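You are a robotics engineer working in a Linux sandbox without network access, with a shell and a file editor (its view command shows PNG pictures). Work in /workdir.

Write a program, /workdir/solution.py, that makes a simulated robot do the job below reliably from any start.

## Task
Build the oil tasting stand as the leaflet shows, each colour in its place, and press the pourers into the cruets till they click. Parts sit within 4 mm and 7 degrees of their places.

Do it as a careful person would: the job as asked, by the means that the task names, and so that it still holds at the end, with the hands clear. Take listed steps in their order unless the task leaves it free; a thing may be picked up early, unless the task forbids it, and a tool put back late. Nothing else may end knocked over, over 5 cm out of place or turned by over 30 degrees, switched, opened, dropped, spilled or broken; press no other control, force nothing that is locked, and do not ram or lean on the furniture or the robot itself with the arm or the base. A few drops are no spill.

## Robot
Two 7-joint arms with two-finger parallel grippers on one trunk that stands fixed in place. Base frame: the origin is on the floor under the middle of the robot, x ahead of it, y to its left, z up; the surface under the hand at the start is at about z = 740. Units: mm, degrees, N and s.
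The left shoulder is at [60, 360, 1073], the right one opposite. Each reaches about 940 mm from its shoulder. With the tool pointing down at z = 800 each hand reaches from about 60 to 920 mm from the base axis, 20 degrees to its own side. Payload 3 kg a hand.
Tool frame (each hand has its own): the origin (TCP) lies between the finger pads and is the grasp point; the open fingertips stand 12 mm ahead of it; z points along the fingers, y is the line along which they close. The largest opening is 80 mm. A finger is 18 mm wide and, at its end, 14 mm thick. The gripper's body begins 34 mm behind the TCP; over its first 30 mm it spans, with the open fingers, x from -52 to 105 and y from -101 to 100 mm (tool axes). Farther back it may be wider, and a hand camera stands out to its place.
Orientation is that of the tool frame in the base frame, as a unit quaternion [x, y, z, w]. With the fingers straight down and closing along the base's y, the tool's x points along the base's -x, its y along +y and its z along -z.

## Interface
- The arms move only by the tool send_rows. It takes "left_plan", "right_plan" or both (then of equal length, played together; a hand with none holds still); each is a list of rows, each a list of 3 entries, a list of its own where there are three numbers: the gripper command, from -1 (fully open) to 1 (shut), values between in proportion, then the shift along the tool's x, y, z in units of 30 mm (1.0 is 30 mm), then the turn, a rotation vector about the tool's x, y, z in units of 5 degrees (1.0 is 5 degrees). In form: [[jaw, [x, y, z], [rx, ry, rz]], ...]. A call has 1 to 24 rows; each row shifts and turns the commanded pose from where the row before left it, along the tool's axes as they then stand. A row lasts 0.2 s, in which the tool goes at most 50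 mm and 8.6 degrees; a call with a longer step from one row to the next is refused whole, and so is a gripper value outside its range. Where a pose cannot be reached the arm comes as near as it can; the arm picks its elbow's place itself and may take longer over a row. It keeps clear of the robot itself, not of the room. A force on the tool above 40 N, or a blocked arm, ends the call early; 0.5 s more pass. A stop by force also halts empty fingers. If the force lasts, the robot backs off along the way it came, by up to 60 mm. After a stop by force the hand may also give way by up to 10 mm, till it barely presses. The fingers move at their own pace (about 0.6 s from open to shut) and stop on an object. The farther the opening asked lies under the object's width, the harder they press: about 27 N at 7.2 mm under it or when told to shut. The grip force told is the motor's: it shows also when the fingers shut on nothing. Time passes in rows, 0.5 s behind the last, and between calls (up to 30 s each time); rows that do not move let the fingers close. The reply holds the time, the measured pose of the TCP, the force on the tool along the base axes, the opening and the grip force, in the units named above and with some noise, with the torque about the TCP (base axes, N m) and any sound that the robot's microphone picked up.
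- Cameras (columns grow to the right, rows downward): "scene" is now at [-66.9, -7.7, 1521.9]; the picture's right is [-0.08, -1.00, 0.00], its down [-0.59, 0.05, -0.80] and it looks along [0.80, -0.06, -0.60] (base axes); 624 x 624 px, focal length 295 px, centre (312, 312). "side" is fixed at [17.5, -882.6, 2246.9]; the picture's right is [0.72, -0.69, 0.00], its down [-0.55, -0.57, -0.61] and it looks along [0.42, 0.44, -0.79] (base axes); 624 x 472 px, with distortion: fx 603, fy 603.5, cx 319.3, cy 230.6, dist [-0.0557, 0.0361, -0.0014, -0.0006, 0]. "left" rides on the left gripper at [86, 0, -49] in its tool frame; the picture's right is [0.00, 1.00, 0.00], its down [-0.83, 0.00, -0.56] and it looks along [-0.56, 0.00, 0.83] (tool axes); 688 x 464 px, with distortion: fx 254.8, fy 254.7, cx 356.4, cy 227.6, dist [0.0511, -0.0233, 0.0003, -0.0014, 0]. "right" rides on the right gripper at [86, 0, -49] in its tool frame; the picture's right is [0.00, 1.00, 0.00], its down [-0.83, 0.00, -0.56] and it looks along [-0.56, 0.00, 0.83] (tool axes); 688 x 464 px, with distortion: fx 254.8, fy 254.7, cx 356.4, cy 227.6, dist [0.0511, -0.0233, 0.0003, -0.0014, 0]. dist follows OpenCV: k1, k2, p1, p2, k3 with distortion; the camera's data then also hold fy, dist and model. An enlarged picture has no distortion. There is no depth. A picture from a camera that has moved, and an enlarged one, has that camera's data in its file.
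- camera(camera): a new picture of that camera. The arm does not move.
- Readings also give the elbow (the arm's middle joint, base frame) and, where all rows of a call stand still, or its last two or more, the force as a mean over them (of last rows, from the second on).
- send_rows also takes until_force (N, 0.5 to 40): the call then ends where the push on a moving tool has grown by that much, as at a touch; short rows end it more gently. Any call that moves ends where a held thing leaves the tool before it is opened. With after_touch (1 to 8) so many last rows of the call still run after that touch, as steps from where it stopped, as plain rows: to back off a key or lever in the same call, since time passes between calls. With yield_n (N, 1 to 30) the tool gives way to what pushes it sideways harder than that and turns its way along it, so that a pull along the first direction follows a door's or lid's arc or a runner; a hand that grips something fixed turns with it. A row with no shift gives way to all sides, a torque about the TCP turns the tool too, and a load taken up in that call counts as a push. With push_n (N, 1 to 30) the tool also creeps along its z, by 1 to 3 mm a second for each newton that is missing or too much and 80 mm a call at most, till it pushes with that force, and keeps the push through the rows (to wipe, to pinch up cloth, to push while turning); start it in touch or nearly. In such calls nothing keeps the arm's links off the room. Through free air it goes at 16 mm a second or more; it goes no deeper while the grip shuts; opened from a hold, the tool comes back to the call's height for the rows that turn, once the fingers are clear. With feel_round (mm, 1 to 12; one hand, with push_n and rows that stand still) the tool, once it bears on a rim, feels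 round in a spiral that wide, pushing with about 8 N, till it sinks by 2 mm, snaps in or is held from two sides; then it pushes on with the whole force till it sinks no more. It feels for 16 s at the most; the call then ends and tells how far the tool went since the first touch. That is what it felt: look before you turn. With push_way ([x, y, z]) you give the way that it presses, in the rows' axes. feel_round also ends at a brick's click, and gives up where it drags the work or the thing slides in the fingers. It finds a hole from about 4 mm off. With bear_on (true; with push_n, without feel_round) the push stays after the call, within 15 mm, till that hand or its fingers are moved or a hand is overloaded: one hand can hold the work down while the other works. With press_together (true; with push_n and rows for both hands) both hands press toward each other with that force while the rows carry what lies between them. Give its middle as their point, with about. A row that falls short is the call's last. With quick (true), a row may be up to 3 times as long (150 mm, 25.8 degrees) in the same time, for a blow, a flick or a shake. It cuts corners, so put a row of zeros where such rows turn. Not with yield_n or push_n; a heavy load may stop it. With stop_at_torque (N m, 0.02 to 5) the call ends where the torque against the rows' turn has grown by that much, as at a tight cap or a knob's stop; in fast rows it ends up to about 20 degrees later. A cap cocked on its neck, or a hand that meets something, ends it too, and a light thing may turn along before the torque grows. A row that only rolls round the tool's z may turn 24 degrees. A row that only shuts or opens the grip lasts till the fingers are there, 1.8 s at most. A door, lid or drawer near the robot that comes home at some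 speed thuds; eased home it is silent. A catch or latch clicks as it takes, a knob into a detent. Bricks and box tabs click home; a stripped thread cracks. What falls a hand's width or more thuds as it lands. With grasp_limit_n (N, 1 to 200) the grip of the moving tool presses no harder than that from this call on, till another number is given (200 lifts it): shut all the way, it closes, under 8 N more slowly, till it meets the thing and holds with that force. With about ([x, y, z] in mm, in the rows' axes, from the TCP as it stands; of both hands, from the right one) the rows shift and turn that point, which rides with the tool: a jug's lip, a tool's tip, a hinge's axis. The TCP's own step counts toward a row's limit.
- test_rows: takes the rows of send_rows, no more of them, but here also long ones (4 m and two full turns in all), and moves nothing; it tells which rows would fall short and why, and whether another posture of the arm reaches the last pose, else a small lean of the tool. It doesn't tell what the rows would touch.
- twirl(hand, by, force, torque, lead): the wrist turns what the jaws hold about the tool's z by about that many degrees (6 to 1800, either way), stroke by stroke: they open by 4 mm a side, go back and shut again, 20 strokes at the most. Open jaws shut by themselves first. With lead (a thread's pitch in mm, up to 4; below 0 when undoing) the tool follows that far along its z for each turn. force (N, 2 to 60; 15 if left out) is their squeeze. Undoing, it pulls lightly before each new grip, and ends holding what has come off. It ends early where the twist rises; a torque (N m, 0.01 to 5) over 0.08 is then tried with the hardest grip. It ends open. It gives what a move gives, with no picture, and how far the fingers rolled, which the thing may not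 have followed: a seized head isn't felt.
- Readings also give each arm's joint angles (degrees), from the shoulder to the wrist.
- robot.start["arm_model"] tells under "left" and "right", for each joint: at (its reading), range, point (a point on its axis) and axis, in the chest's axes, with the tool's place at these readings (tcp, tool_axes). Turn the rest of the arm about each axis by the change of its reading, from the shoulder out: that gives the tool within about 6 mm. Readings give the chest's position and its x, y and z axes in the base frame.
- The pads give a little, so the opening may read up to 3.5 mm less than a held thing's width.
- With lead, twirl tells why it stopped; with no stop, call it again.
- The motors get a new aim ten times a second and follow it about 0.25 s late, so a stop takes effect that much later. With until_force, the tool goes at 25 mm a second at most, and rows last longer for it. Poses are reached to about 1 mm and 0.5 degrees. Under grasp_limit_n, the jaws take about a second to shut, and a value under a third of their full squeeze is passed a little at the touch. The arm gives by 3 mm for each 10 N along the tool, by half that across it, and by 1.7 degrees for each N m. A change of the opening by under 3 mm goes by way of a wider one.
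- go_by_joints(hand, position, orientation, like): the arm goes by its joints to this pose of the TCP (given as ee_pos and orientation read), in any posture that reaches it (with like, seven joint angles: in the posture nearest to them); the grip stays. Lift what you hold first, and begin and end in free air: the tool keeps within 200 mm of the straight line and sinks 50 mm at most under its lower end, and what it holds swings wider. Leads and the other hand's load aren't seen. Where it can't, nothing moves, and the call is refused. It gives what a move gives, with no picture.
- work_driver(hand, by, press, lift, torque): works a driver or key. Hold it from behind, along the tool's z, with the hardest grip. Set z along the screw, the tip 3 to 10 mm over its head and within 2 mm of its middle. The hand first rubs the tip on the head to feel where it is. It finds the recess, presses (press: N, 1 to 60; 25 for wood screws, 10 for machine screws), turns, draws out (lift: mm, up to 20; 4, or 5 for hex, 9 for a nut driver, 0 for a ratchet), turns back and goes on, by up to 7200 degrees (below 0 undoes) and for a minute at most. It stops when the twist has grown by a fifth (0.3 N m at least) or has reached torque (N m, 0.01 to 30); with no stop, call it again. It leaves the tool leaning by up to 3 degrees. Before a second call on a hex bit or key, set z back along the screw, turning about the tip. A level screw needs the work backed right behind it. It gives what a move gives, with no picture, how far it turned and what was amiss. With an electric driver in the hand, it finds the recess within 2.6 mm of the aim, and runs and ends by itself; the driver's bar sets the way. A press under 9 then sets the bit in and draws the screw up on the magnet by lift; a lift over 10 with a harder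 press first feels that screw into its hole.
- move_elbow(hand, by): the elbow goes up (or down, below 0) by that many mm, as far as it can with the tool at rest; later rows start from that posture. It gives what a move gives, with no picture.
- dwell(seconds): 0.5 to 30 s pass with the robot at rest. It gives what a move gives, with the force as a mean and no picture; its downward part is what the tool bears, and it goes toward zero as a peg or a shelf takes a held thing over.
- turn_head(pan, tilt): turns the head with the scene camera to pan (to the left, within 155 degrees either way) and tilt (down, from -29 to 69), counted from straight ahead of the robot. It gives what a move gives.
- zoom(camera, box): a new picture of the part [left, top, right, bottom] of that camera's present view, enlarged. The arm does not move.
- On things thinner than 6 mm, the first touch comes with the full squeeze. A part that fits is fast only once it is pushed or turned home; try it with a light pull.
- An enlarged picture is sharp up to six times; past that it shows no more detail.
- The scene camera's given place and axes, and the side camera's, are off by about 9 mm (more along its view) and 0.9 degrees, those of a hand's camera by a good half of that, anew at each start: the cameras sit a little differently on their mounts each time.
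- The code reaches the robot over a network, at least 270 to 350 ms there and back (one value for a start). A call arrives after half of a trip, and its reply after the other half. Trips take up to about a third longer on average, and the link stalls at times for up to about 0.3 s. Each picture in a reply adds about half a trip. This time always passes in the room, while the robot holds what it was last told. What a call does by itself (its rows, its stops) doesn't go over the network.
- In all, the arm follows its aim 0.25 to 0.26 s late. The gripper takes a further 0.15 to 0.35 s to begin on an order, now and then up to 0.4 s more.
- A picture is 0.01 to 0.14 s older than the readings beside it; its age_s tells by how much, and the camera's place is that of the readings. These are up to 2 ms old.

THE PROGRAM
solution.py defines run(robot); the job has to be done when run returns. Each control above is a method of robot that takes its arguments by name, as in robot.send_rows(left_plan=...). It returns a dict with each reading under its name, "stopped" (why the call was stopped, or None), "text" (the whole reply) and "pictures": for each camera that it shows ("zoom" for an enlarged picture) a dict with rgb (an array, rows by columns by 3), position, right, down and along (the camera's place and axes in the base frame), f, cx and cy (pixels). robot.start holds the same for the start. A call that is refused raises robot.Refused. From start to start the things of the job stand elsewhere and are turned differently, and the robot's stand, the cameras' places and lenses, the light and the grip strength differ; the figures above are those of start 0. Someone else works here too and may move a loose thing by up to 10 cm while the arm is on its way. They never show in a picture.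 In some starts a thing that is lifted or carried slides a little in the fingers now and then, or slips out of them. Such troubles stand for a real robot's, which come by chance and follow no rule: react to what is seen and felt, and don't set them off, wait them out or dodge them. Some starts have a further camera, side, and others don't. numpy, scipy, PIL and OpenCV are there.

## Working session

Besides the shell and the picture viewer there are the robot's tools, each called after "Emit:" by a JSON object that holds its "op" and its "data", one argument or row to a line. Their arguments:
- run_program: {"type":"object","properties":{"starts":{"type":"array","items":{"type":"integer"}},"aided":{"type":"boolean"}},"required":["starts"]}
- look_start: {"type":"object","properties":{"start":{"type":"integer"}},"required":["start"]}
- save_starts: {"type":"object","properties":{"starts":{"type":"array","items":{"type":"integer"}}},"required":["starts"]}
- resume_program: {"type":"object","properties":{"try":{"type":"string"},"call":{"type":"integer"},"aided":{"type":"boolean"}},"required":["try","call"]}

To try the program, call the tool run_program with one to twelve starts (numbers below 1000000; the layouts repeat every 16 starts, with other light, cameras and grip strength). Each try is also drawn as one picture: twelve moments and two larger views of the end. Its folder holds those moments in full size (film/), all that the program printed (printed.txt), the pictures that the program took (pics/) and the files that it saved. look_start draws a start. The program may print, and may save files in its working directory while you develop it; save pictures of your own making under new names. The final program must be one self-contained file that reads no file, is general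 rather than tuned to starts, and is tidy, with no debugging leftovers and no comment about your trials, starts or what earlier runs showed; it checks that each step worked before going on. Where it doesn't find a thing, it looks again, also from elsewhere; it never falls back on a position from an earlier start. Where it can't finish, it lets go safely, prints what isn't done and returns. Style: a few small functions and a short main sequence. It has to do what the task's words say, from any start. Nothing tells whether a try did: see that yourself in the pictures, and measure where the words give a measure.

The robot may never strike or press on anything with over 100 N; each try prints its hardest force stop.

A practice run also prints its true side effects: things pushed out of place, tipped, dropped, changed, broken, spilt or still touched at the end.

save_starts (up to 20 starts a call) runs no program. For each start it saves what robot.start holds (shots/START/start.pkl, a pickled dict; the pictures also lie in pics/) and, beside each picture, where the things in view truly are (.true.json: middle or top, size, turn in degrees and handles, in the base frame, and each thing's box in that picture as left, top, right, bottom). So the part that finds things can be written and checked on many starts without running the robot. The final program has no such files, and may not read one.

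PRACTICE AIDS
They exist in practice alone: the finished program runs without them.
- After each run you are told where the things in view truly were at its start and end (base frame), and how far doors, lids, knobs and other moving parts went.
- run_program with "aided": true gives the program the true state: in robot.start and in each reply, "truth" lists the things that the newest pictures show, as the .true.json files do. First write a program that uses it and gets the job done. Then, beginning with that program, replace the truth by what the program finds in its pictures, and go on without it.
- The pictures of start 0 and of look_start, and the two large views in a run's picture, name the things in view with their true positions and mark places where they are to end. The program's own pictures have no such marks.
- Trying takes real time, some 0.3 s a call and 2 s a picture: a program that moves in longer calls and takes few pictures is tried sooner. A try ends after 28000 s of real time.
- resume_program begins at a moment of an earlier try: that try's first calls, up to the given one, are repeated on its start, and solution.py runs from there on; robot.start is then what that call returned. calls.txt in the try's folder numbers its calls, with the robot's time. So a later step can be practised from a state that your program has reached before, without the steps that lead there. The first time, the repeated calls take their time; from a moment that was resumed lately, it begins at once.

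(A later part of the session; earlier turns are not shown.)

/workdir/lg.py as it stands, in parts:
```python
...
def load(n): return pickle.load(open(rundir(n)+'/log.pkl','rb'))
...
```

```bash
cd /workdir && cat dev/offline.py dev/t_survey.py dev/t_parts.py dev/t_track.py lg.py montage.py; ls runs runs/* | head -80
```

```text
import sys; sys.path.insert(0,'/workdir')
from lg import *
def source(*names): return ''.join(open(f'/workdir/src/{n}.py').read() for n in names)
def picture(n,i):
    p=dict(next(iter(load(n)[i][2]['pictures'].values()))); p['rgb']=cv2.imread(picfile(n,i))[:,:,::-1].copy(); return p
STARTS9=[(9,s) for s in (1,18,3,21,7,41,12,46)]
import os,time
exec(source(*sorted(f[:-3] for f in os.listdir('/workdir/src') if f.endswith('.py'))))
class Rig:
    """Rebuilds cameras and views from a log."""
    def __init__(s,n):
        s.n=n; s.L=load(n)
        class R: start=dict(s.L[0][2],pictures={k:dict(v,rgb=np.zeros((464,688,3) if k!='scene' else (624,624,3))) for k,v in s.L[0][2]['pictures'].items()})
        s.arms={k:Arm(R,k) for k in('left','right')}; s.cams={k:a.camera for k,a in s.arms.items()}
        s.cams['scene']=Camera(R,'scene',R.start['pictures']['scene'])
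    def view(s,i):
        cam=s.L[i][1]['camera']
        if cam!='scene':
            j=i
            while cam+'_ee_pos' not in s.L[j][2]: j-=1
            s.arms[cam].read(s.L[j][2])
        return View(picture(s.n,i),s.cams[cam])
def draw(view,items,out=None,others=()):
    im=(view.rgb*170).clip(0,255).astype(np.uint8)[:,:,::-1].copy()
    for shape,pose,*c in items:
        for p in view.outline(shape,pose,others)[1]: cv2.circle(im,tuple((p*16).round().astype(int).tolist()),12,c[0] if c else (255,0,255),-1,cv2.LINE_AA,4)
    if out: cv2.imwrite(out,im)
    return im
def sheet(ims,cols=4,scale=.7):
    for k,im in enumerate(ims): cv2.imwrite(f'v/s{k}.png',im)
    montage([f'v/s{k}.png' for k in range(len(ims))],'v/a.png',cols,scale)
def six(p): return np.r_[p[:3,3],rotvec(p)].round(2)
np.set_printoptions(precision=2)
SH=dict(tile=TILE,dish=DISH,post=POST,rail=RAIL,cruet=CRUET,sign=SIGN,pourer=POURER)
def tshape(t): return SH[t['name'].split()[-1]]
def tpose(t): return shift(*t['centre'][:2],t['foot_top_z'][0])@turn(z=t['yaw']+90)
COL=dict(lemon='yellow',basil='green',chilli='red',garlic='blue')
def calibrated(n,scene_idx=None):
    r=Rig(n); S=[r.view(i) for i in tagged(n,lambda t:t['tag']=='survey')[:4]]
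    q,b=find(S[0],BASE,'walnut',740); out=[q]
    q,b=find(S[2],BASE,'walnut',740); out.append(q); sights=[(S[2],b)]
    for i in tagged(n,lambda t:t['tag']=='board'):
        v=r.view(i); q,b=find(v,BASE,'walnut',740); sights.append((v,b)); out.append(q)
    r.board=calibrate(sights); r.S=S; r.q=np.array(out); r.sights=sights
    return r
from offline import *
for n in STARTS9[int(sys.argv[1])::2]:
    t0=time.time(); r=calibrated(n); b=r.board; table=b[2,3]; T=r.L[0][2]['truth']+[t for l in r.L for t in l[2].get('truth',[])]
    print(n,six(b),r.q,np.array([v.support(BOARD,b) for v,_ in r.sights]),round(time.time()-t0))
    lf=[read_leaflet(v,table) for v in r.S[1:]]; print('   leaflet',[l and (l[0],six(l[1])[[0,1,5]]) for l in lf])
    others=[(BOARD,b)]; line=''; t0=time.time()
    for kind in(RAILS,SIGNS,CRUETS,DISHES,POSTS,TILES,POURERS):
        for k in range(len(kind.seats)+(kind in(POSTS,POURERS))):
            c=kind.colour or list(COL.values())[k]
            res=sorted((find(v,kind,c,table,others) for v in r.S[1:]),key=lambda x:-x[0]); q,p=res[0]
            if k==len(kind.seats): line+=f' [extra {q:.2f}]'; continue
            if p is None: line+=f' {kind.name} NONE'; continue
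            tr=[tpose(t) for t in T if t['name'].endswith(kind.name) and COL.get(t['name'].split()[0],c)==c] or [shift(x,190,758) for x in(610,666.7,723.3,780)]
            e=min(np.linalg.norm((t-p)[:2,3]) for t in tr)
            false=max([x[0] for x in res if x[1] is not None and min(np.linalg.norm((t-x[1])[:2,3]) for t in tr)>12],default=0)
            line+=f' {kind.name[:3]} {q:.2f}/{false:.2f} {e:.0f};'; others.append((kind.shape,p))
    print('  ',line,round(time.time()-t0),flush=True)
from offline import *
r=Rig(7); V=[r.view(i) for i in tagged(7,lambda t:t['tag']=='board')]
b=calibrate(V,shift(722,-47,742)); print(six(b),six(r.cams['left'].error),six(r.cams['right'].error))
dz=b[2,3]-740; rng=np.random.default_rng(1); ims=[]; seen=set()
for i in tagged(7,lambda t:t['tag']=='pre'):
    tag=r.L[i][3]; v=r.view(i); T=r.L[i][2]['truth']
    if tag['kind']=='pourer': true=shift(*tag['pose'][:2,3],758); me=None
    else: me=min((t for t in T if t['name']==tag['name']),key=lambda t:distance(tpose(t),tag['pose'])); true=tpose(me)
    if me and me['tilt']>1: continue
    sh=SH[tag['kind']]; others=[(tshape(t),shift(z=dz)@tpose(t)) for t in T if t is not me]
    if sh is POURER: others.append((Shape([block(60,40,-18,-1)]),shift(z=dz)@true))
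    if sh is TILE: others.append((Shape([block(60,60,0,12)]),shift(z=dz)@true))
    yaw=0 if sh in(DISH,CRUET,POURER) else 1.5 if sh is RAIL else 6
    p=settle(v,sh,shift(*rng.uniform(-3,3,2),dz)@true,(5,5,0,0,0,yaw),others)
    q=settle(v,sh,p,(2,2,4,0,0,yaw/3),others)
    print(i,tag['name'],tag['side'],(p-true)[:2,3],round(wrap(heading(p)-heading(true)),1),round(v.support(sh,p,others),2),'zfree',(q-true)[:3,3])
    if sum(k==tag['kind'] for k,_ in seen)<2: seen.add((tag['kind'],i)); ims.append(draw(v,[(sh,p)],others=others))
sheet(ims,4,.7)
from offline import *
def meas(r,s):
    p=shift(*r[s+'_ee_pos']); p[:3,:3]=Rotation.from_quat(r[s+'_orientation']).as_matrix(); return p
for n,last in (((9,1),60),(7,75)):
    L=load(n); cmd={s:meas(L[0][2],s) for s in('left','right')}
    for i,(c,kw,r,tag) in enumerate(L[:last]):
        if c!='send_rows': continue
        s='left' if 'left_plan' in kw else 'right'
        for j,t,w in kw[s+'_plan']: cmd[s]=cmd[s]@shift(*np.array(t)*30)@turn(*np.array(w)*5)
        m=meas(r,s)
        if r['stopped']:
            if 'line' in r['stopped']: cmd[s][2,3]=m[2,3]
            else: cmd[s]=m
        if s=='right' and i>20: print(i,len(kw[s+'_plan']),[k for k in kw if 'plan' not in k],(m-cmd[s])[:3,3].round(1),rotvec(m@inv(cmd[s])).round(1),(r['stopped'] or '')[-40:])
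import functools,pickle,sys,glob,cv2,numpy as np
from montage import montage
np.set_printoptions(suppress=True,precision=1,linewidth=190)
def rundir(n): return glob.glob(f'runs/{n:03d}_*' if isinstance(n,int) else f'runs/{n[0]:03d}_start{n[1]}')[0]
@functools.lru_cache(4)
def load(n): return pickle.load(open(rundir(n)+'/log.pkl','rb'))
@functools.lru_cache(64)
def picmap(n):
    files=sorted((f for f in glob.glob(f'{rundir(n)}/pics/*.png') if '/000_' not in f),key=lambda f:int(f.split('/')[-1].split('_')[0]))
    return dict(zip([i for i,l in enumerate(load(n)) if l[0] in('zoom','camera')],files))
def picfile(n,i): return picmap(n)[i]
def calls(n,a,b,name=None):
    L=load(n)
    for i in range(a,min(b+1,len(L))):
        c,kw,r,tag=L[i]
        s=[k[:-5] for k in kw if k.endswith('_plan')]
        o={k:v for k,v in kw.items() if not k.endswith('_plan') and k!='push_way'}
        line=f'{i} {c[:5]} {o} '
        if s:
            s=s[0]; line+=f"{s[0]} n={len(kw[s+'_plan'])} {r[s+'_ee_pos']} F{r.get(s+'_mean force',r[s+'_force'])} g{r[s+'_finger_gap']} {(r['stopped'] or '')[:70]} {[v for k,v in r.items() if 'sound' in k or 'heard' in k or 'touch' in k] or ''}"
        if tag: line+=str(tag.get('tag'))
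        if name and c!='send_rows': line+=str([(t['centre'],t['yaw'],t['tilt']) for t in r.get('truth',[]) if name in t['name']])
        print(line)
def changes(n,name):
    last=None
    for i,(c,kw,r,tag) in enumerate(load(n)):
        v=[(t['centre'],t['yaw'],t['tilt']) for t in r.get('truth',[]) if name in t['name']]
        if v and v!=last: print(i,tag and (tag.get('tag'),tag.get('name')),v); last=v
def show(n,idx,cols=4,scale=.7): montage([picfile(n,i) for i in idx],'v/a.png',cols,scale)
def tagged(n,f): return [i for i,l in enumerate(load(n)) if l[3] and f(l[3])]
if __name__=='__main__': exec(sys.argv[1])
import sys,cv2,numpy as np
def montage(files,out,cols=2,scale=1.0,crop=None):
    ims=[]
    for f in files:
        im=cv2.imread(f)
        if im is None: continue
        if crop: im=im[crop[1]:crop[3],crop[0]:crop[2]]
        im=cv2.resize(im,None,fx=scale,fy=scale,interpolation=cv2.INTER_CUBIC if scale>1 else cv2.INTER_AREA)
        cv2.putText(im,f[-34:],(4,14),0,0.45,(0,0,255),1)
        ims.append(im)
    h=max(i.shape[0] for i in ims); w=max(i.shape[1] for i in ims)
    rows=(len(ims)+cols-1)//cols
    M=np.zeros((rows*h,cols*w,3),np.uint8)
    for k,i in enumerate(ims):
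        M[k//cols*h:k//cols*h+i.shape[0],k%cols*w:k%cols*w+i.shape[1]]=i
    cv2.imwrite(out,M)
if __name__=='__main__':
    montage(sys.argv[4:],sys.argv[1],int(sys.argv[2]),float(sys.argv[3]))
runs:
002_start0
003_start0
004_start0
006_start0
007_start0
008_start0
008_start16
009_start1
009_start12
009_start18
009_start21
009_start3
009_start41
009_start46
009_start7

runs/002_start0:
calls.txt
film
film.png
pics
printed.txt
solution.py

runs/003_start0:
calls.txt
film
film.png
log.pkl
pics
printed.txt
solution.py

runs/004_start0:
calls.txt
film
film.png
log.pkl
pics
printed.txt
solution.py

runs/006_start0:
calls.txt
film
film.png
log.pkl
pics
printed.txt
solution.py

runs/007_start0:
calls.txt
film
film.png
log.pkl
pics
printed.txt
solution.py

runs/008_start0:
calls.txt
film
film.png
log.pkl
pics
printed.txt
solution.py

runs/008_start16:
calls.txt
film
film.png
log.pkl
pics
printed.txt
solution.py

runs/009_start1:
```

View /workdir/start0/pics/000_scene.png

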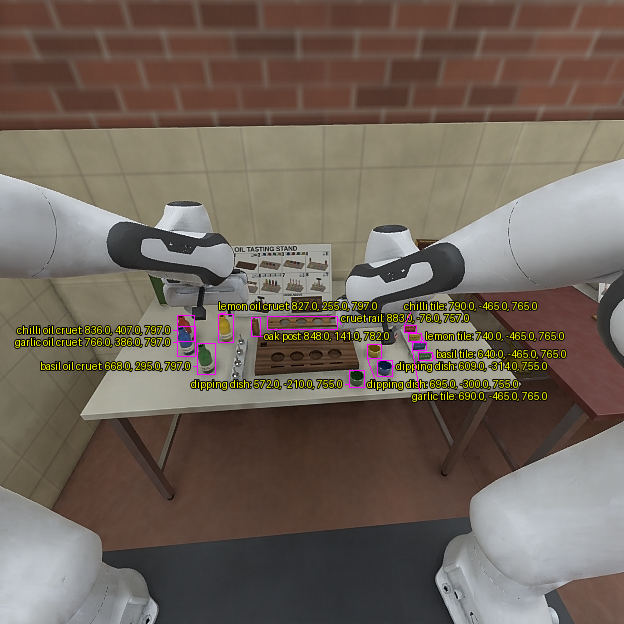

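```bash
cd /workdir && export OMP_NUM_THREADS=1 OPENBLAS_NUM_THREADS=1; rm -f v/a.png; python3 lg.py "
fs=[]
for s in (7,12):
    n=(9,s); fs+=[picfile(n,i) for i in tagged(n,lambda t:t['tag']=='survey')[1:4]][::-1]
montage(fs,'v/a.png',3,0.9)
"
python3 - <<'E'
import json,glob,collections,numpy as np
D=collections.defaultdict(list)
for s in range(16):
    seen={}
    for f in glob.glob(f'/workdir/shots/{s}/pics/*.true.json'):
        j=json.load(open(f)); j=j if isinstance(j,list) else j.get('things',j)
        for t in j:
            seen[(t['name'],tuple(np.round(t['centre'][:2])))]=t
    print(s,' '.join(f"{n.split()[-1][:3]}({c[0]:.0f},{c[1]:.0f},{t['yaw']+90:.0f})" for (n,c),t in sorted(seen.items(),key=lambda x:x[0][0].split()[-1]) if 'tile' not in n))
E
```

```text
0 cru(827,255,5) cru(668,295,-16) cru(836,407,7) cru(766,386,0) dis(695,-300,11) dis(572,-210,-25) dis(766,-381,10) dis(609,-314,-10) pos(848,141,-8) pos(883,-281,-28) rai(883,-76,-2) sig(865,-385,0)
1 cru(845,260,-36) cru(678,304,30) cru(833,365,13) cru(712,412,23) dis(725,-288,-21) dis(622,-293,18) dis(727,-380,1) dis(639,-378,-14) pos(850,166,-13) pos(878,-246,10) rai(884,-43,0) sig(865,-385,0)
2 cru(940,288,-6) cru(821,281,14) cru(838,389,-28) cru(628,255,-12) dis(741,-303,-17) dis(655,-304,-30) dis(801,-382,15) dis(608,-385,4) pos(829,190,14) pos(831,-287,-25) rai(886,-80,-2) sig(865,-385,0)
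3 cru(921,269,-27) cru(756,285,-13) cru(833,324,-14) cru(674,301,-39) dis(750,-303,29) dis(662,-292,-29) dis(733,-397,-22) dis(574,-385,-29) pos(836,214,-25) pos(893,-275,-18) rai(892,-49,1) sig(865,-385,0)
4 cru(901,248,14) cru(831,283,15) cru(748,285,-11) cru(757,386,-7) dis(725,-281,37) dis(557,-252,-1) dis(708,-380,11) dis(580,-370,-10) pos(900,146,20) pos(820,-312,-10) rai(869,-69,-2) sig(865,-385,0)
5 cru(926,230,-9) cru(856,247,-25) cru(777,250,22) cru(703,367,11) dis(797,-299,-23) dis(656,-272,2) dis(721,-378,-16) dis(617,-367,31) pos(830,179,14) pos(860,-269,-12) rai(867,-64,0) sig(865,-385,0)
6 cru(899,251,16) cru(746,289,-3) cru(960,350,-11) cru(823,399,20) dis(734,-290,-29) dis(579,-210,6) dis(717,-372,0) dis(612,-359,-4) pos(802,264,26) pos(830,-262,-25) rai(875,-53,-1) sig(865,-385,0)
7 cru(830,262,12) cru(725,276,-38) cru(916,376,-2) cru(844,360,21) dis(723,-306,0) dis(642,-279,7) dis(737,-386,-21) dis(566,-369,-2) pos(829,180,24) pos(826,-346,-36) rai(884,-73,0) sig(865,-385,0)
8 cru(902,273,-3) cru(694,298,-24) cru(803,255,30) cru(807,398,21) dis(764,-296,-1) dis(648,-284,-26) dis(777,-394,-7) dis(578,-412,-12) pos(849,195,10) pos(904,-286,30) rai(886,-41,-1) sig(865,-385,0)
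9 cru(944,203,22) cru(682,281,-18) cru(870,263,17) cru(700,362,25) dis(578,-161,17) dis(579,-250,-2) dis(810,-374,-3) dis(615,-347,38) pos(822,173,20) pos(876,-281,26) rai(878,-65,1) sig(865,-385,0)
10 cru(920,263,-1) cru(753,243,-13) cru(901,336,-28) cru(635,399,-9) dis(739,-302,12) dis(581,-196,10) dis(617,-290,7) dis(610,-375,-8) pos(844,186,15) pos(825,-269,2) rai(875,-50,0) sig(865,-385,0)
11 cru(847,278,26) cru(744,281,8) cru(877,394,11) cru(761,371,18) dis(788,-315,-13) dis(583,-203,1) dis(716,-394,-31) dis(648,-308,-32) pos(852,200,29) pos(897,-264,-14) rai(887,-50,7) sig(865,-385,0)
12 cru(929,293,-8) cru(828,290,-25) cru(907,368,12) cru(637,306,28) dis(781,-278,13) dis(642,-284,19) dis(789,-357,-3) dis(679,-355,2) pos(728,256,-35) pos(902,-252,38) rai(874,-40,-4) sig(865,-385,0)
13 cru(944,207,4) cru(684,248,-25) cru(814,282,13) cru(665,372,8) dis(786,-312,12) dis(683,-294,-14) dis(584,-303,17) dis(706,-391,14) pos(836,222,-25) pos(890,-282,-6) rai(881,-44,4) sig(865,-385,0)
14 cru(929,295,28) cru(754,259,37) cru(896,387,14) cru(717,338,-14) dis(743,-290,-18) dis(601,-292,1) dis(731,-366,-17) dis(597,-385,32) pos(840,202,1) pos(820,-355,-3) rai(872,-62,1) sig(865,-385,0)
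15 cru(859,251,23) cru(656,248,1) cru(877,370,-26) cru(696,384,20) dis(702,-305,-8) dis(605,-297,0) dis(787,-394,-12) dis(670,-382,-19) pos(799,251,-9) pos(846,-287,-24) rai(881,-47,-2) sig(865,-385,0)
```

View /workdir/v/a.png

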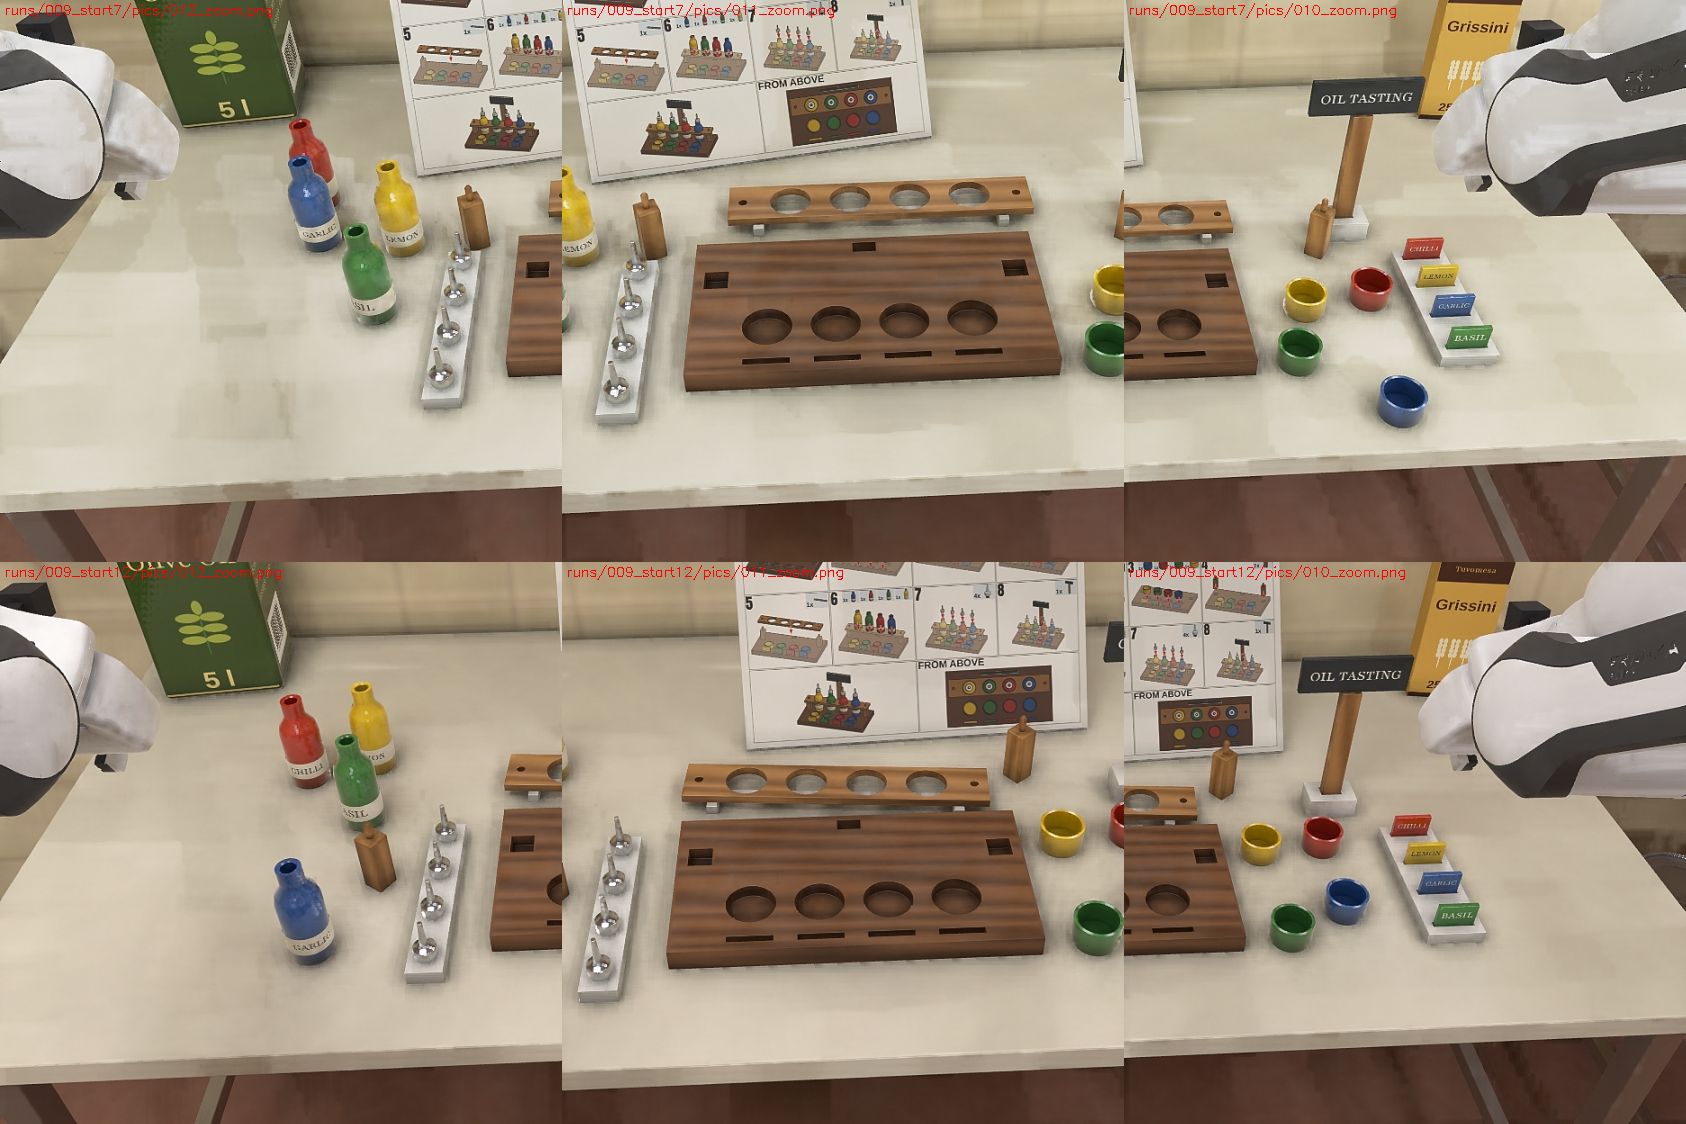

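```bash
cd /workdir && export OMP_NUM_THREADS=1 OPENBLAS_NUM_THREADS=1; rm -f v/a.png; cat dev/exp2.py; python3 lg.py "
fs=[]
for s in (7,12,18):
    n=(9,s); fs+=[picfile(n,i) for i in tagged(n,lambda t:t['tag']=='over')]
montage(fs,'v/a.png',2,1.0)
"
```

```text
def run(robot):
    arms = [Arm(robot, s) for s in ('left', 'right')]
    robot.turn_head(pan=-3, tilt=38)
    for arm, s in zip(arms, (1, -1)):
        arm.go(shift(*arm.rest[:3, 3]) @ attitude(90 * s, 0), arm.rest)
    scene = Camera(robot, 'scene', robot.camera(camera='scene')['pictures']['scene'])
    for y0, y1 in ((-600, 520), (-620, -130), (-260, 200), (80, 520)):
        REC.tag = dict(tag='survey'); scene.look(np.array([(x, y, z) for x in (520, 1000) for y in (y0, y1) for z in (740, 860)]))
    for arm, s in zip(arms, (1, -1)):
        for x, y, z, az, pt in ((-60, 60, 190, 50, 5), (-110, 0, 170, 0, 30), (-130, -20, 130, -25, 50)):
            arm.go(shift(720 + x, -50 + y * s, 740 + z) @ attitude(az * s, pt))
            REC.tag = dict(tag='board', side=arm.side, hand=arm.pose); arm.camera.look()
        arm.go(shift(600, -50, 1000) @ attitude(0, 30), shift(640, 320 * s, 1000) @ attitude(0, 45))
        REC.tag = dict(tag='over', side=arm.side, hand=arm.pose); arm.camera.look()
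        arm.go(arm.rest)
```

View /workdir/v/a.png

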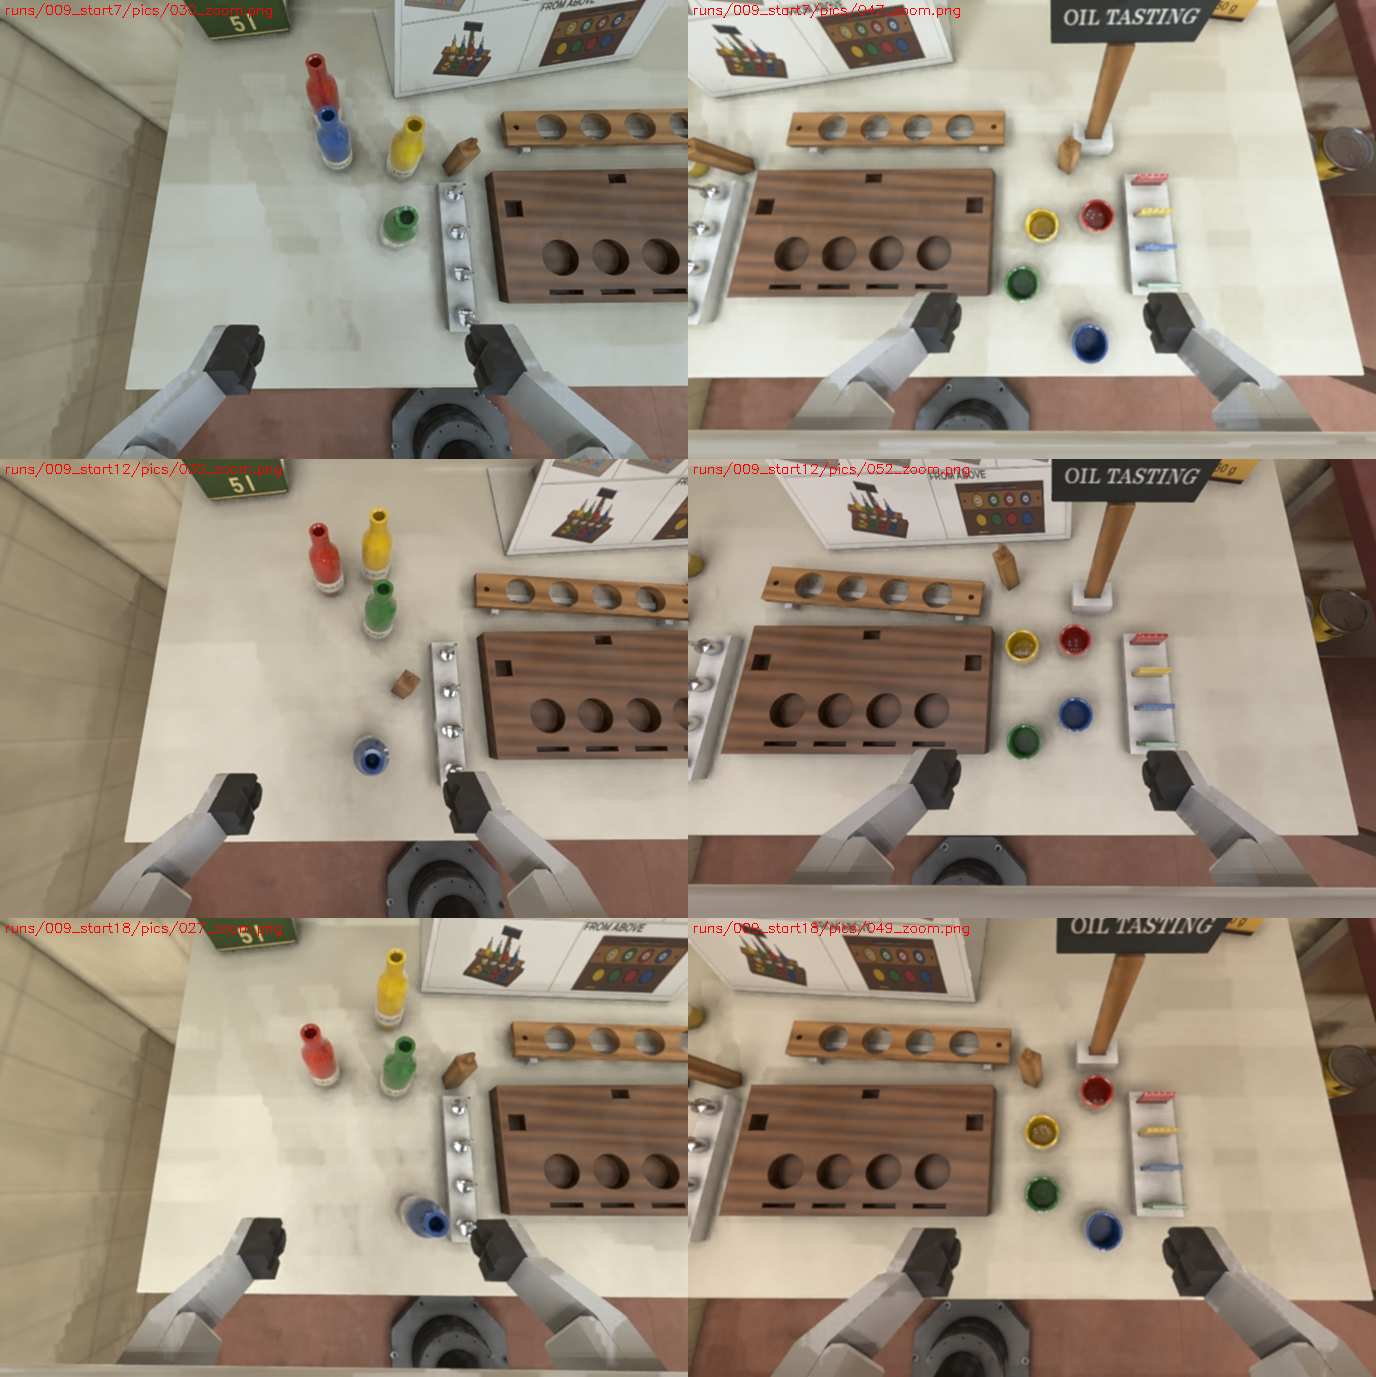

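```bash
cd /workdir && export OMP_NUM_THREADS=1 OPENBLAS_NUM_THREADS=1; python3 lg.py "
import collections
C=collections.Counter()
import re
for n in (7,(8,0),(8,16),6,4,3):
    for c,kw,r,tag in load(n):
        if 'heard' in r: C['heard '+repr(r['heard'])]+=1
        if r.get('stopped'): C[re.sub(r'[-\d.]+','#',r['stopped'])[:230]]+=1
        for k in r: C['key '+k]+=1
for k,v in sorted(C.items()): print(v,k)
"; grep -E "lowered|felt|pressed" runs/007_start0/printed.txt | cut -c1-100 | head -50
```

```text
    lowered 0.2 [636.8  51.3 784.1] F [0.2, 1.4, 0.9] gap 43.6 stopped in row 7 (right hand): the fo
    lowered 13.7 [640.  -16.6 804.3] F [0.2, 0.0, 0.1] gap 43.3 stopped in row 4 (right hand): the f
    felt -0.1 [639.1 -14.1 790.5] F [-0.42, -1.2, 6.18] gap 43.3 stopped in row 3 (right hand): it s
    lowered 13.1 [640.3 -84.3 803.5] F [0.3, 0.3, -0.2] gap 43.9 stopped in row 4 (right hand): the 
    felt -0.3 [639.7 -83.2 790.1] F [0.2, -0.73, 5.68] gap 43.9 stopped in row 3 (right hand): it sa
    lowered 13.8 [ 640.2 -153.1  804.8] F [-0.2, 0.2, 0.6] gap 43.2 stopped in row 4 (right hand): t
    felt 0.0 [ 638.3 -151.1  791. ] F [0.09, -0.31, 6.29] gap 43.2 stopped in row 3 (right hand): it
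    lowered 6.5 [687.3  51.9 787.1] F [0.3, 0.3, -0.6] gap 45.9 stopped in row 5 (left hand): the fo
    felt -2.0 [687.7  55.9 778.6] F [-0.11, 0.14, 7.36] gap 45.9 None [[-0.4, 3.4, -0.1]]
    lowered -0.9 [685.9 -13.  778.7] F [0.2, 0.1, 0.7] gap 46.2 stopped in row 6 (right hand): the f
    lowered 11.5 [683.6 -84.9 790.4] F [-0.5, -0.7, -0.3] gap 47.4 stopped in row 4 (right hand): th
    felt 1.0 [685.6 -82.8 779.9] F [-0.18, 0.39, 6.45] gap 47.4 stopped in row 3 (right hand): it sa
    lowered -1.9 [ 685.1 -151.2  777.1] F [-0.7, -0.1, -1.1] gap 46.2 stopped in row 6 (right hand):
    lowered 4.9 [756.1 106.2 833.5] F [0.2, -0.2, 0.7] gap 7.3 stopped in row 7 (left hand): the for
    lowered 19.0 [ 758.8 -206.2  825. ] F [0.0, 0.2, -0.2] gap 23.6 stopped in row 4 (right hand): t
    felt 18.8 [ 761.5 -205.6  824.8] F [-0.02, 0.13, 7.67] gap 23.6 None [[2.8, 0.7, -0.2]]
    lowered 18.8 [ 761.4 -206.   824.8] F [-0.6, -1.0, 0.5] gap 23.6 stopped in row 2 (right hand): 
    lowered -6.2 [754.9 -49.  824.2] F [-0.1, -0.9, 2.3] gap 21.4 None []
    lowered -7.3 [755.6 -51.  820.2] F [-0.5, -0.2, -0.7] gap 21.7 None []
    lowered -9.3 [757.  -49.1 817.2] F [0.5, 0.6, -1.0] gap 21.8 None []
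    lowered 42.3 [ 757.9 -152.1  914.9] F [-0.1, -0.4, -1.3] gap 24.9 stopped in row 9 (left hand): 
    lowered 2.1 [758.8 -83.3 876.2] F [0.3, 0.3, -0.1] gap 23.9 stopped in row 17 (left hand): the f
    lowered 1.8 [757.  -16.1 876.6] F [0.0, 0.4, -1.2] gap 23.1 stopped in row 17 (left hand): the f
    lowered 2.0 [754.1  52.7 875. ] F [0.8, 0.6, 1.4] gap 23.9 stopped in row 17 (left hand): the fo
    lowered 12.8 [ 755.6 -151.5  906.3] F [1.2, 0.6, 0.5] gap 21.6 stopped in row 6 (left hand): the
    pressed 12 12.6 [ 755.9 -151.6  906.1] F [-1.25, 0.58, 10.06] gap 21.6 None []
    pressed 20 12.2 [ 756.7 -152.   905.7] F [0.04, -0.27, 18.21] gap 21.6 None []
    pressed 30 0.3 [ 759.8 -152.7  893.8] F [3.57, -1.36, 23.53] gap 21.9 None []
    lowered 12.5 [754.6 -85.9 903.8] F [0.5, 0.4, 0.4] gap 21.8 stopped in row 7 (left hand): the fo
    pressed 12 12.6 [755.4 -86.2 903.9] F [-1.61, 0.71, 10.72] gap 21.8 None []
    pressed 20 12.0 [756.  -86.2 903.3] F [-2.13, 1.2, 18.21] gap 21.8 None []
    pressed 30 9.0 [756.8 -86.8 900.3] F [-2.38, 2.13, 27.19] gap 21.8 None []
    lowered -0.2 [755.3 -13.6 892.8] F [0.7, -0.4, 0.5] gap 21.7 stopped in row 8 (left hand): the f
    pressed 12 -0.3 [755.5 -14.3 892.7] F [-0.03, -0.83, 10.4] gap 21.7 None []
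    pressed 20 -0.5 [755.4 -15.1 892.5] F [-1.41, -1.74, 18.56] gap 21.7 None []
    pressed 30 -0.7 [755.7 -15.5 892.3] F [-3.72, 0.27, 28.51] gap 21.7 None []
    lowered 2.0 [756.9  51.1 893.7] F [-0.3, 0.0, 0.8] gap 22.1 stopped in row 8 (left hand): the fo
    pressed 12 1.5 [757.   50.6 893.2] F [-1.47, 1.19, 10.08] gap 22.1 None []
    pressed 20 1.4 [757.4  50.9 893.1] F [-2.44, 2.04, 18.98] gap 22.1 None []
    pressed 30 1.2 [758.   50.4 892.9] F [-3.19, 2.99, 28.72] gap 22.1 None []Traceback (most recent call last):
  File "/workdir/lg.py", line 31, in <module>
    if __name__=='__main__': exec(sys.argv[1])
                             ~~~~^^^^^^^^^^^^^
  File "<string>", line 6, in <module>
ValueError: too many values to unpack (expected 4)
```

```bash
cd /workdir && export OMP_NUM_THREADS=1 OPENBLAS_NUM_THREADS=1; python3 lg.py "
import collections
C=collections.Counter()
import re
for n in (7,(8,0),(8,16),6,4,3):
    for l in load(n):
        r=l[2]
        if not isinstance(r,dict): continue
        if 'heard' in r: C['heard '+repr(r['heard'])]+=1
        if r.get('stopped'): C[re.sub(r'[-\d.]+','#',r['stopped'])[:260]]+=1
        for k in r:
            if not k.startswith(('left','right')): C['key '+k]+=1
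for k,v in sorted(C.items()): print(v,k)
"
```

```text
Traceback (most recent call last):
  File "/workdir/lg.py", line 31, in <module>
    if __name__=='__main__': exec(sys.argv[1])
                             ~~~~^^^^^^^^^^^^^
  File "<string>", line 7, in <module>
KeyError: 2
```

```bash
cd /workdir && export OMP_NUM_THREADS=1 OPENBLAS_NUM_THREADS=1; python3 lg.py "
import collections
C=collections.Counter()
import re
for n in (7,(8,0),(8,16)):
    for l in load(n):
        r=l[2]
        if 'heard' in r: C['heard '+repr(r['heard'])]+=1
        if r.get('stopped'): C[re.sub(r'[-\d.]+','#',r['stopped'])[:260]]+=1
        for k in r:
            if not k.startswith(('left','right')): C['key '+k]+=1
for k,v in sorted(C.items()): print(v,k)
"
```

```text
1 heard 'pop'
7 heard 'snap'
24 key 0.91 times; it has an f, cx and cy of its own
9 key 1.68 times; it has an f, cx and cy of its own
4 key 1.90 times; it has an f, cx and cy of its own
4 key 1.96 times; it has an f, cx and cy of its own
4 key 1.97 times; it has an f, cx and cy of its own
1 key 1.99 times; it has an f, cx and cy of its own
1 key 2.00 times; it has an f, cx and cy of its own
4 key 2.05 times; it has an f, cx and cy of its own
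1 key 2.06 times; it has an f, cx and cy of its own
1 key 2.07 times; it has an f, cx and cy of its own
1 key 2.10 times; it has an f, cx and cy of its own
4 key 2.12 times; it has an f, cx and cy of its own
4 key 2.13 times; it has an f, cx and cy of its own
4 key 2.16 times; it has an f, cx and cy of its own
1 key 2.18 times; it has an f, cx and cy of its own
3 key 2.19 times; it has an f, cx and cy of its own
1 key 2.20 times; it has an f, cx and cy of its own
1 key 2.21 times; it has an f, cx and cy of its own
5 key 2.22 times; it has an f, cx and cy of its own
8 key 2.23 times; it has an f, cx and cy of its own
1 key 2.38 times; it has an f, cx and cy of its own
8 key 2.41 times; it has an f, cx and cy of its own
2 key 2.42 times; it has an f, cx and cy of its own
1 key 2.46 times; it has an f, cx and cy of its own
1 key 2.48 times; it has an f, cx and cy of its own
1 key 2.49 times; it has an f, cx and cy of its own
1 key 2.56 times; it has an f, cx and cy of its own
3 key 2.57 times; it has an f, cx and cy of its own
2 key 2.60 times; it has an f, cx and cy of its own
1 key 2.68 times; it has an f, cx and cy of its own
2 key 2.69 times; it has an f, cx and cy of its own
1 key 2.70 times; it has an f, cx and cy of its own
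1 key 2.71 times; it has an f, cx and cy of its own
1 key 2.86 times; it has an f, cx and cy of its own
1 key 2.94 times; it has an f, cx and cy of its own
1 key 2.96 times; it has an f, cx and cy of its own
1 key 2.98 times; it has an f, cx and cy of its own
1 key 2.99 times; it has an f, cx and cy of its own
1 key 3.16 times; it has an f, cx and cy of its own
4 key 3.23 times; it has an f, cx and cy of its own
1 key 3.35 times; it has an f, cx and cy of its own
5 key 3.46 times; it has an f, cx and cy of its own
1 key 3.49 times; it has an f, cx and cy of its own
3 key 3.50 times; it has an f, cx and cy of its own
1 key 3.51 times; it has an f, cx and cy of its own
4 key 3.52 times; it has an f, cx and cy of its own
1 key 3.58 times; it has an f, cx and cy of its own
9 key 3.65 times; it has an f, cx and cy of its own
1 key 3.76 times; it has an f, cx and cy of its own
1 key 3.79 times; it has an f, cx and cy of its own
2 key 3.80 times; it has an f, cx and cy of its own
1 key 3.93 times; it has an f, cx and cy of its own
9 key 3.97 times; it has an f, cx and cy of its own
9 key 4.00 times; it has an f, cx and cy of its own
1 key 4.27 times; it has an f, cx and cy of its own
1 key 4.82 times; it has an f, cx and cy of its own
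3 key 4.87 times; it has an f, cx and cy of its own
9 key 5.07 times; it has an f, cx and cy of its own
3 key arm_model
496 key chest axes
496 key chest position
496 key head pan, tilt
8 key heard
679 key pictures
679 key stopped
1 key stopped in row 10 (left hand)
3 key stopped in row 17 (left hand)
1 key stopped in row 2 (right hand)
2 key stopped in row 3 (left hand)
4 key stopped in row 3 (right hand)
5 key stopped in row 4 (right hand)
2 key stopped in row 5 (left hand)
1 key stopped in row 6 (left hand)
2 key stopped in row 6 (right hand)
2 key stopped in row 7 (left hand)
1 key stopped in row 7 (right hand)
2 key stopped in row 8 (left hand)
1 key stopped in row 9 (left hand)
1 key stops so far
1 key taken
679 key text
2 key the left tool went since the first touch
5 key the right tool went since the first touch
496 key time_s
679 key truth
13 stopped in row # (left hand): the force on the tool changed by as much as was asked; the commanded pose now lies on the row's line, as far along as the tool got
1 stopped in row # (left hand): the force on the tool passed its limit at # N (the readings are from after the stop); the commanded pose is now the measured one
4 stopped in row # (right hand): it sank and bears again, or is held from two sides; the commanded pose is now the measured one
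9 stopped in row # (right hand): the force on the tool changed by as much as was asked; the commanded pose now lies on the row's line, as far along as the tool got
```

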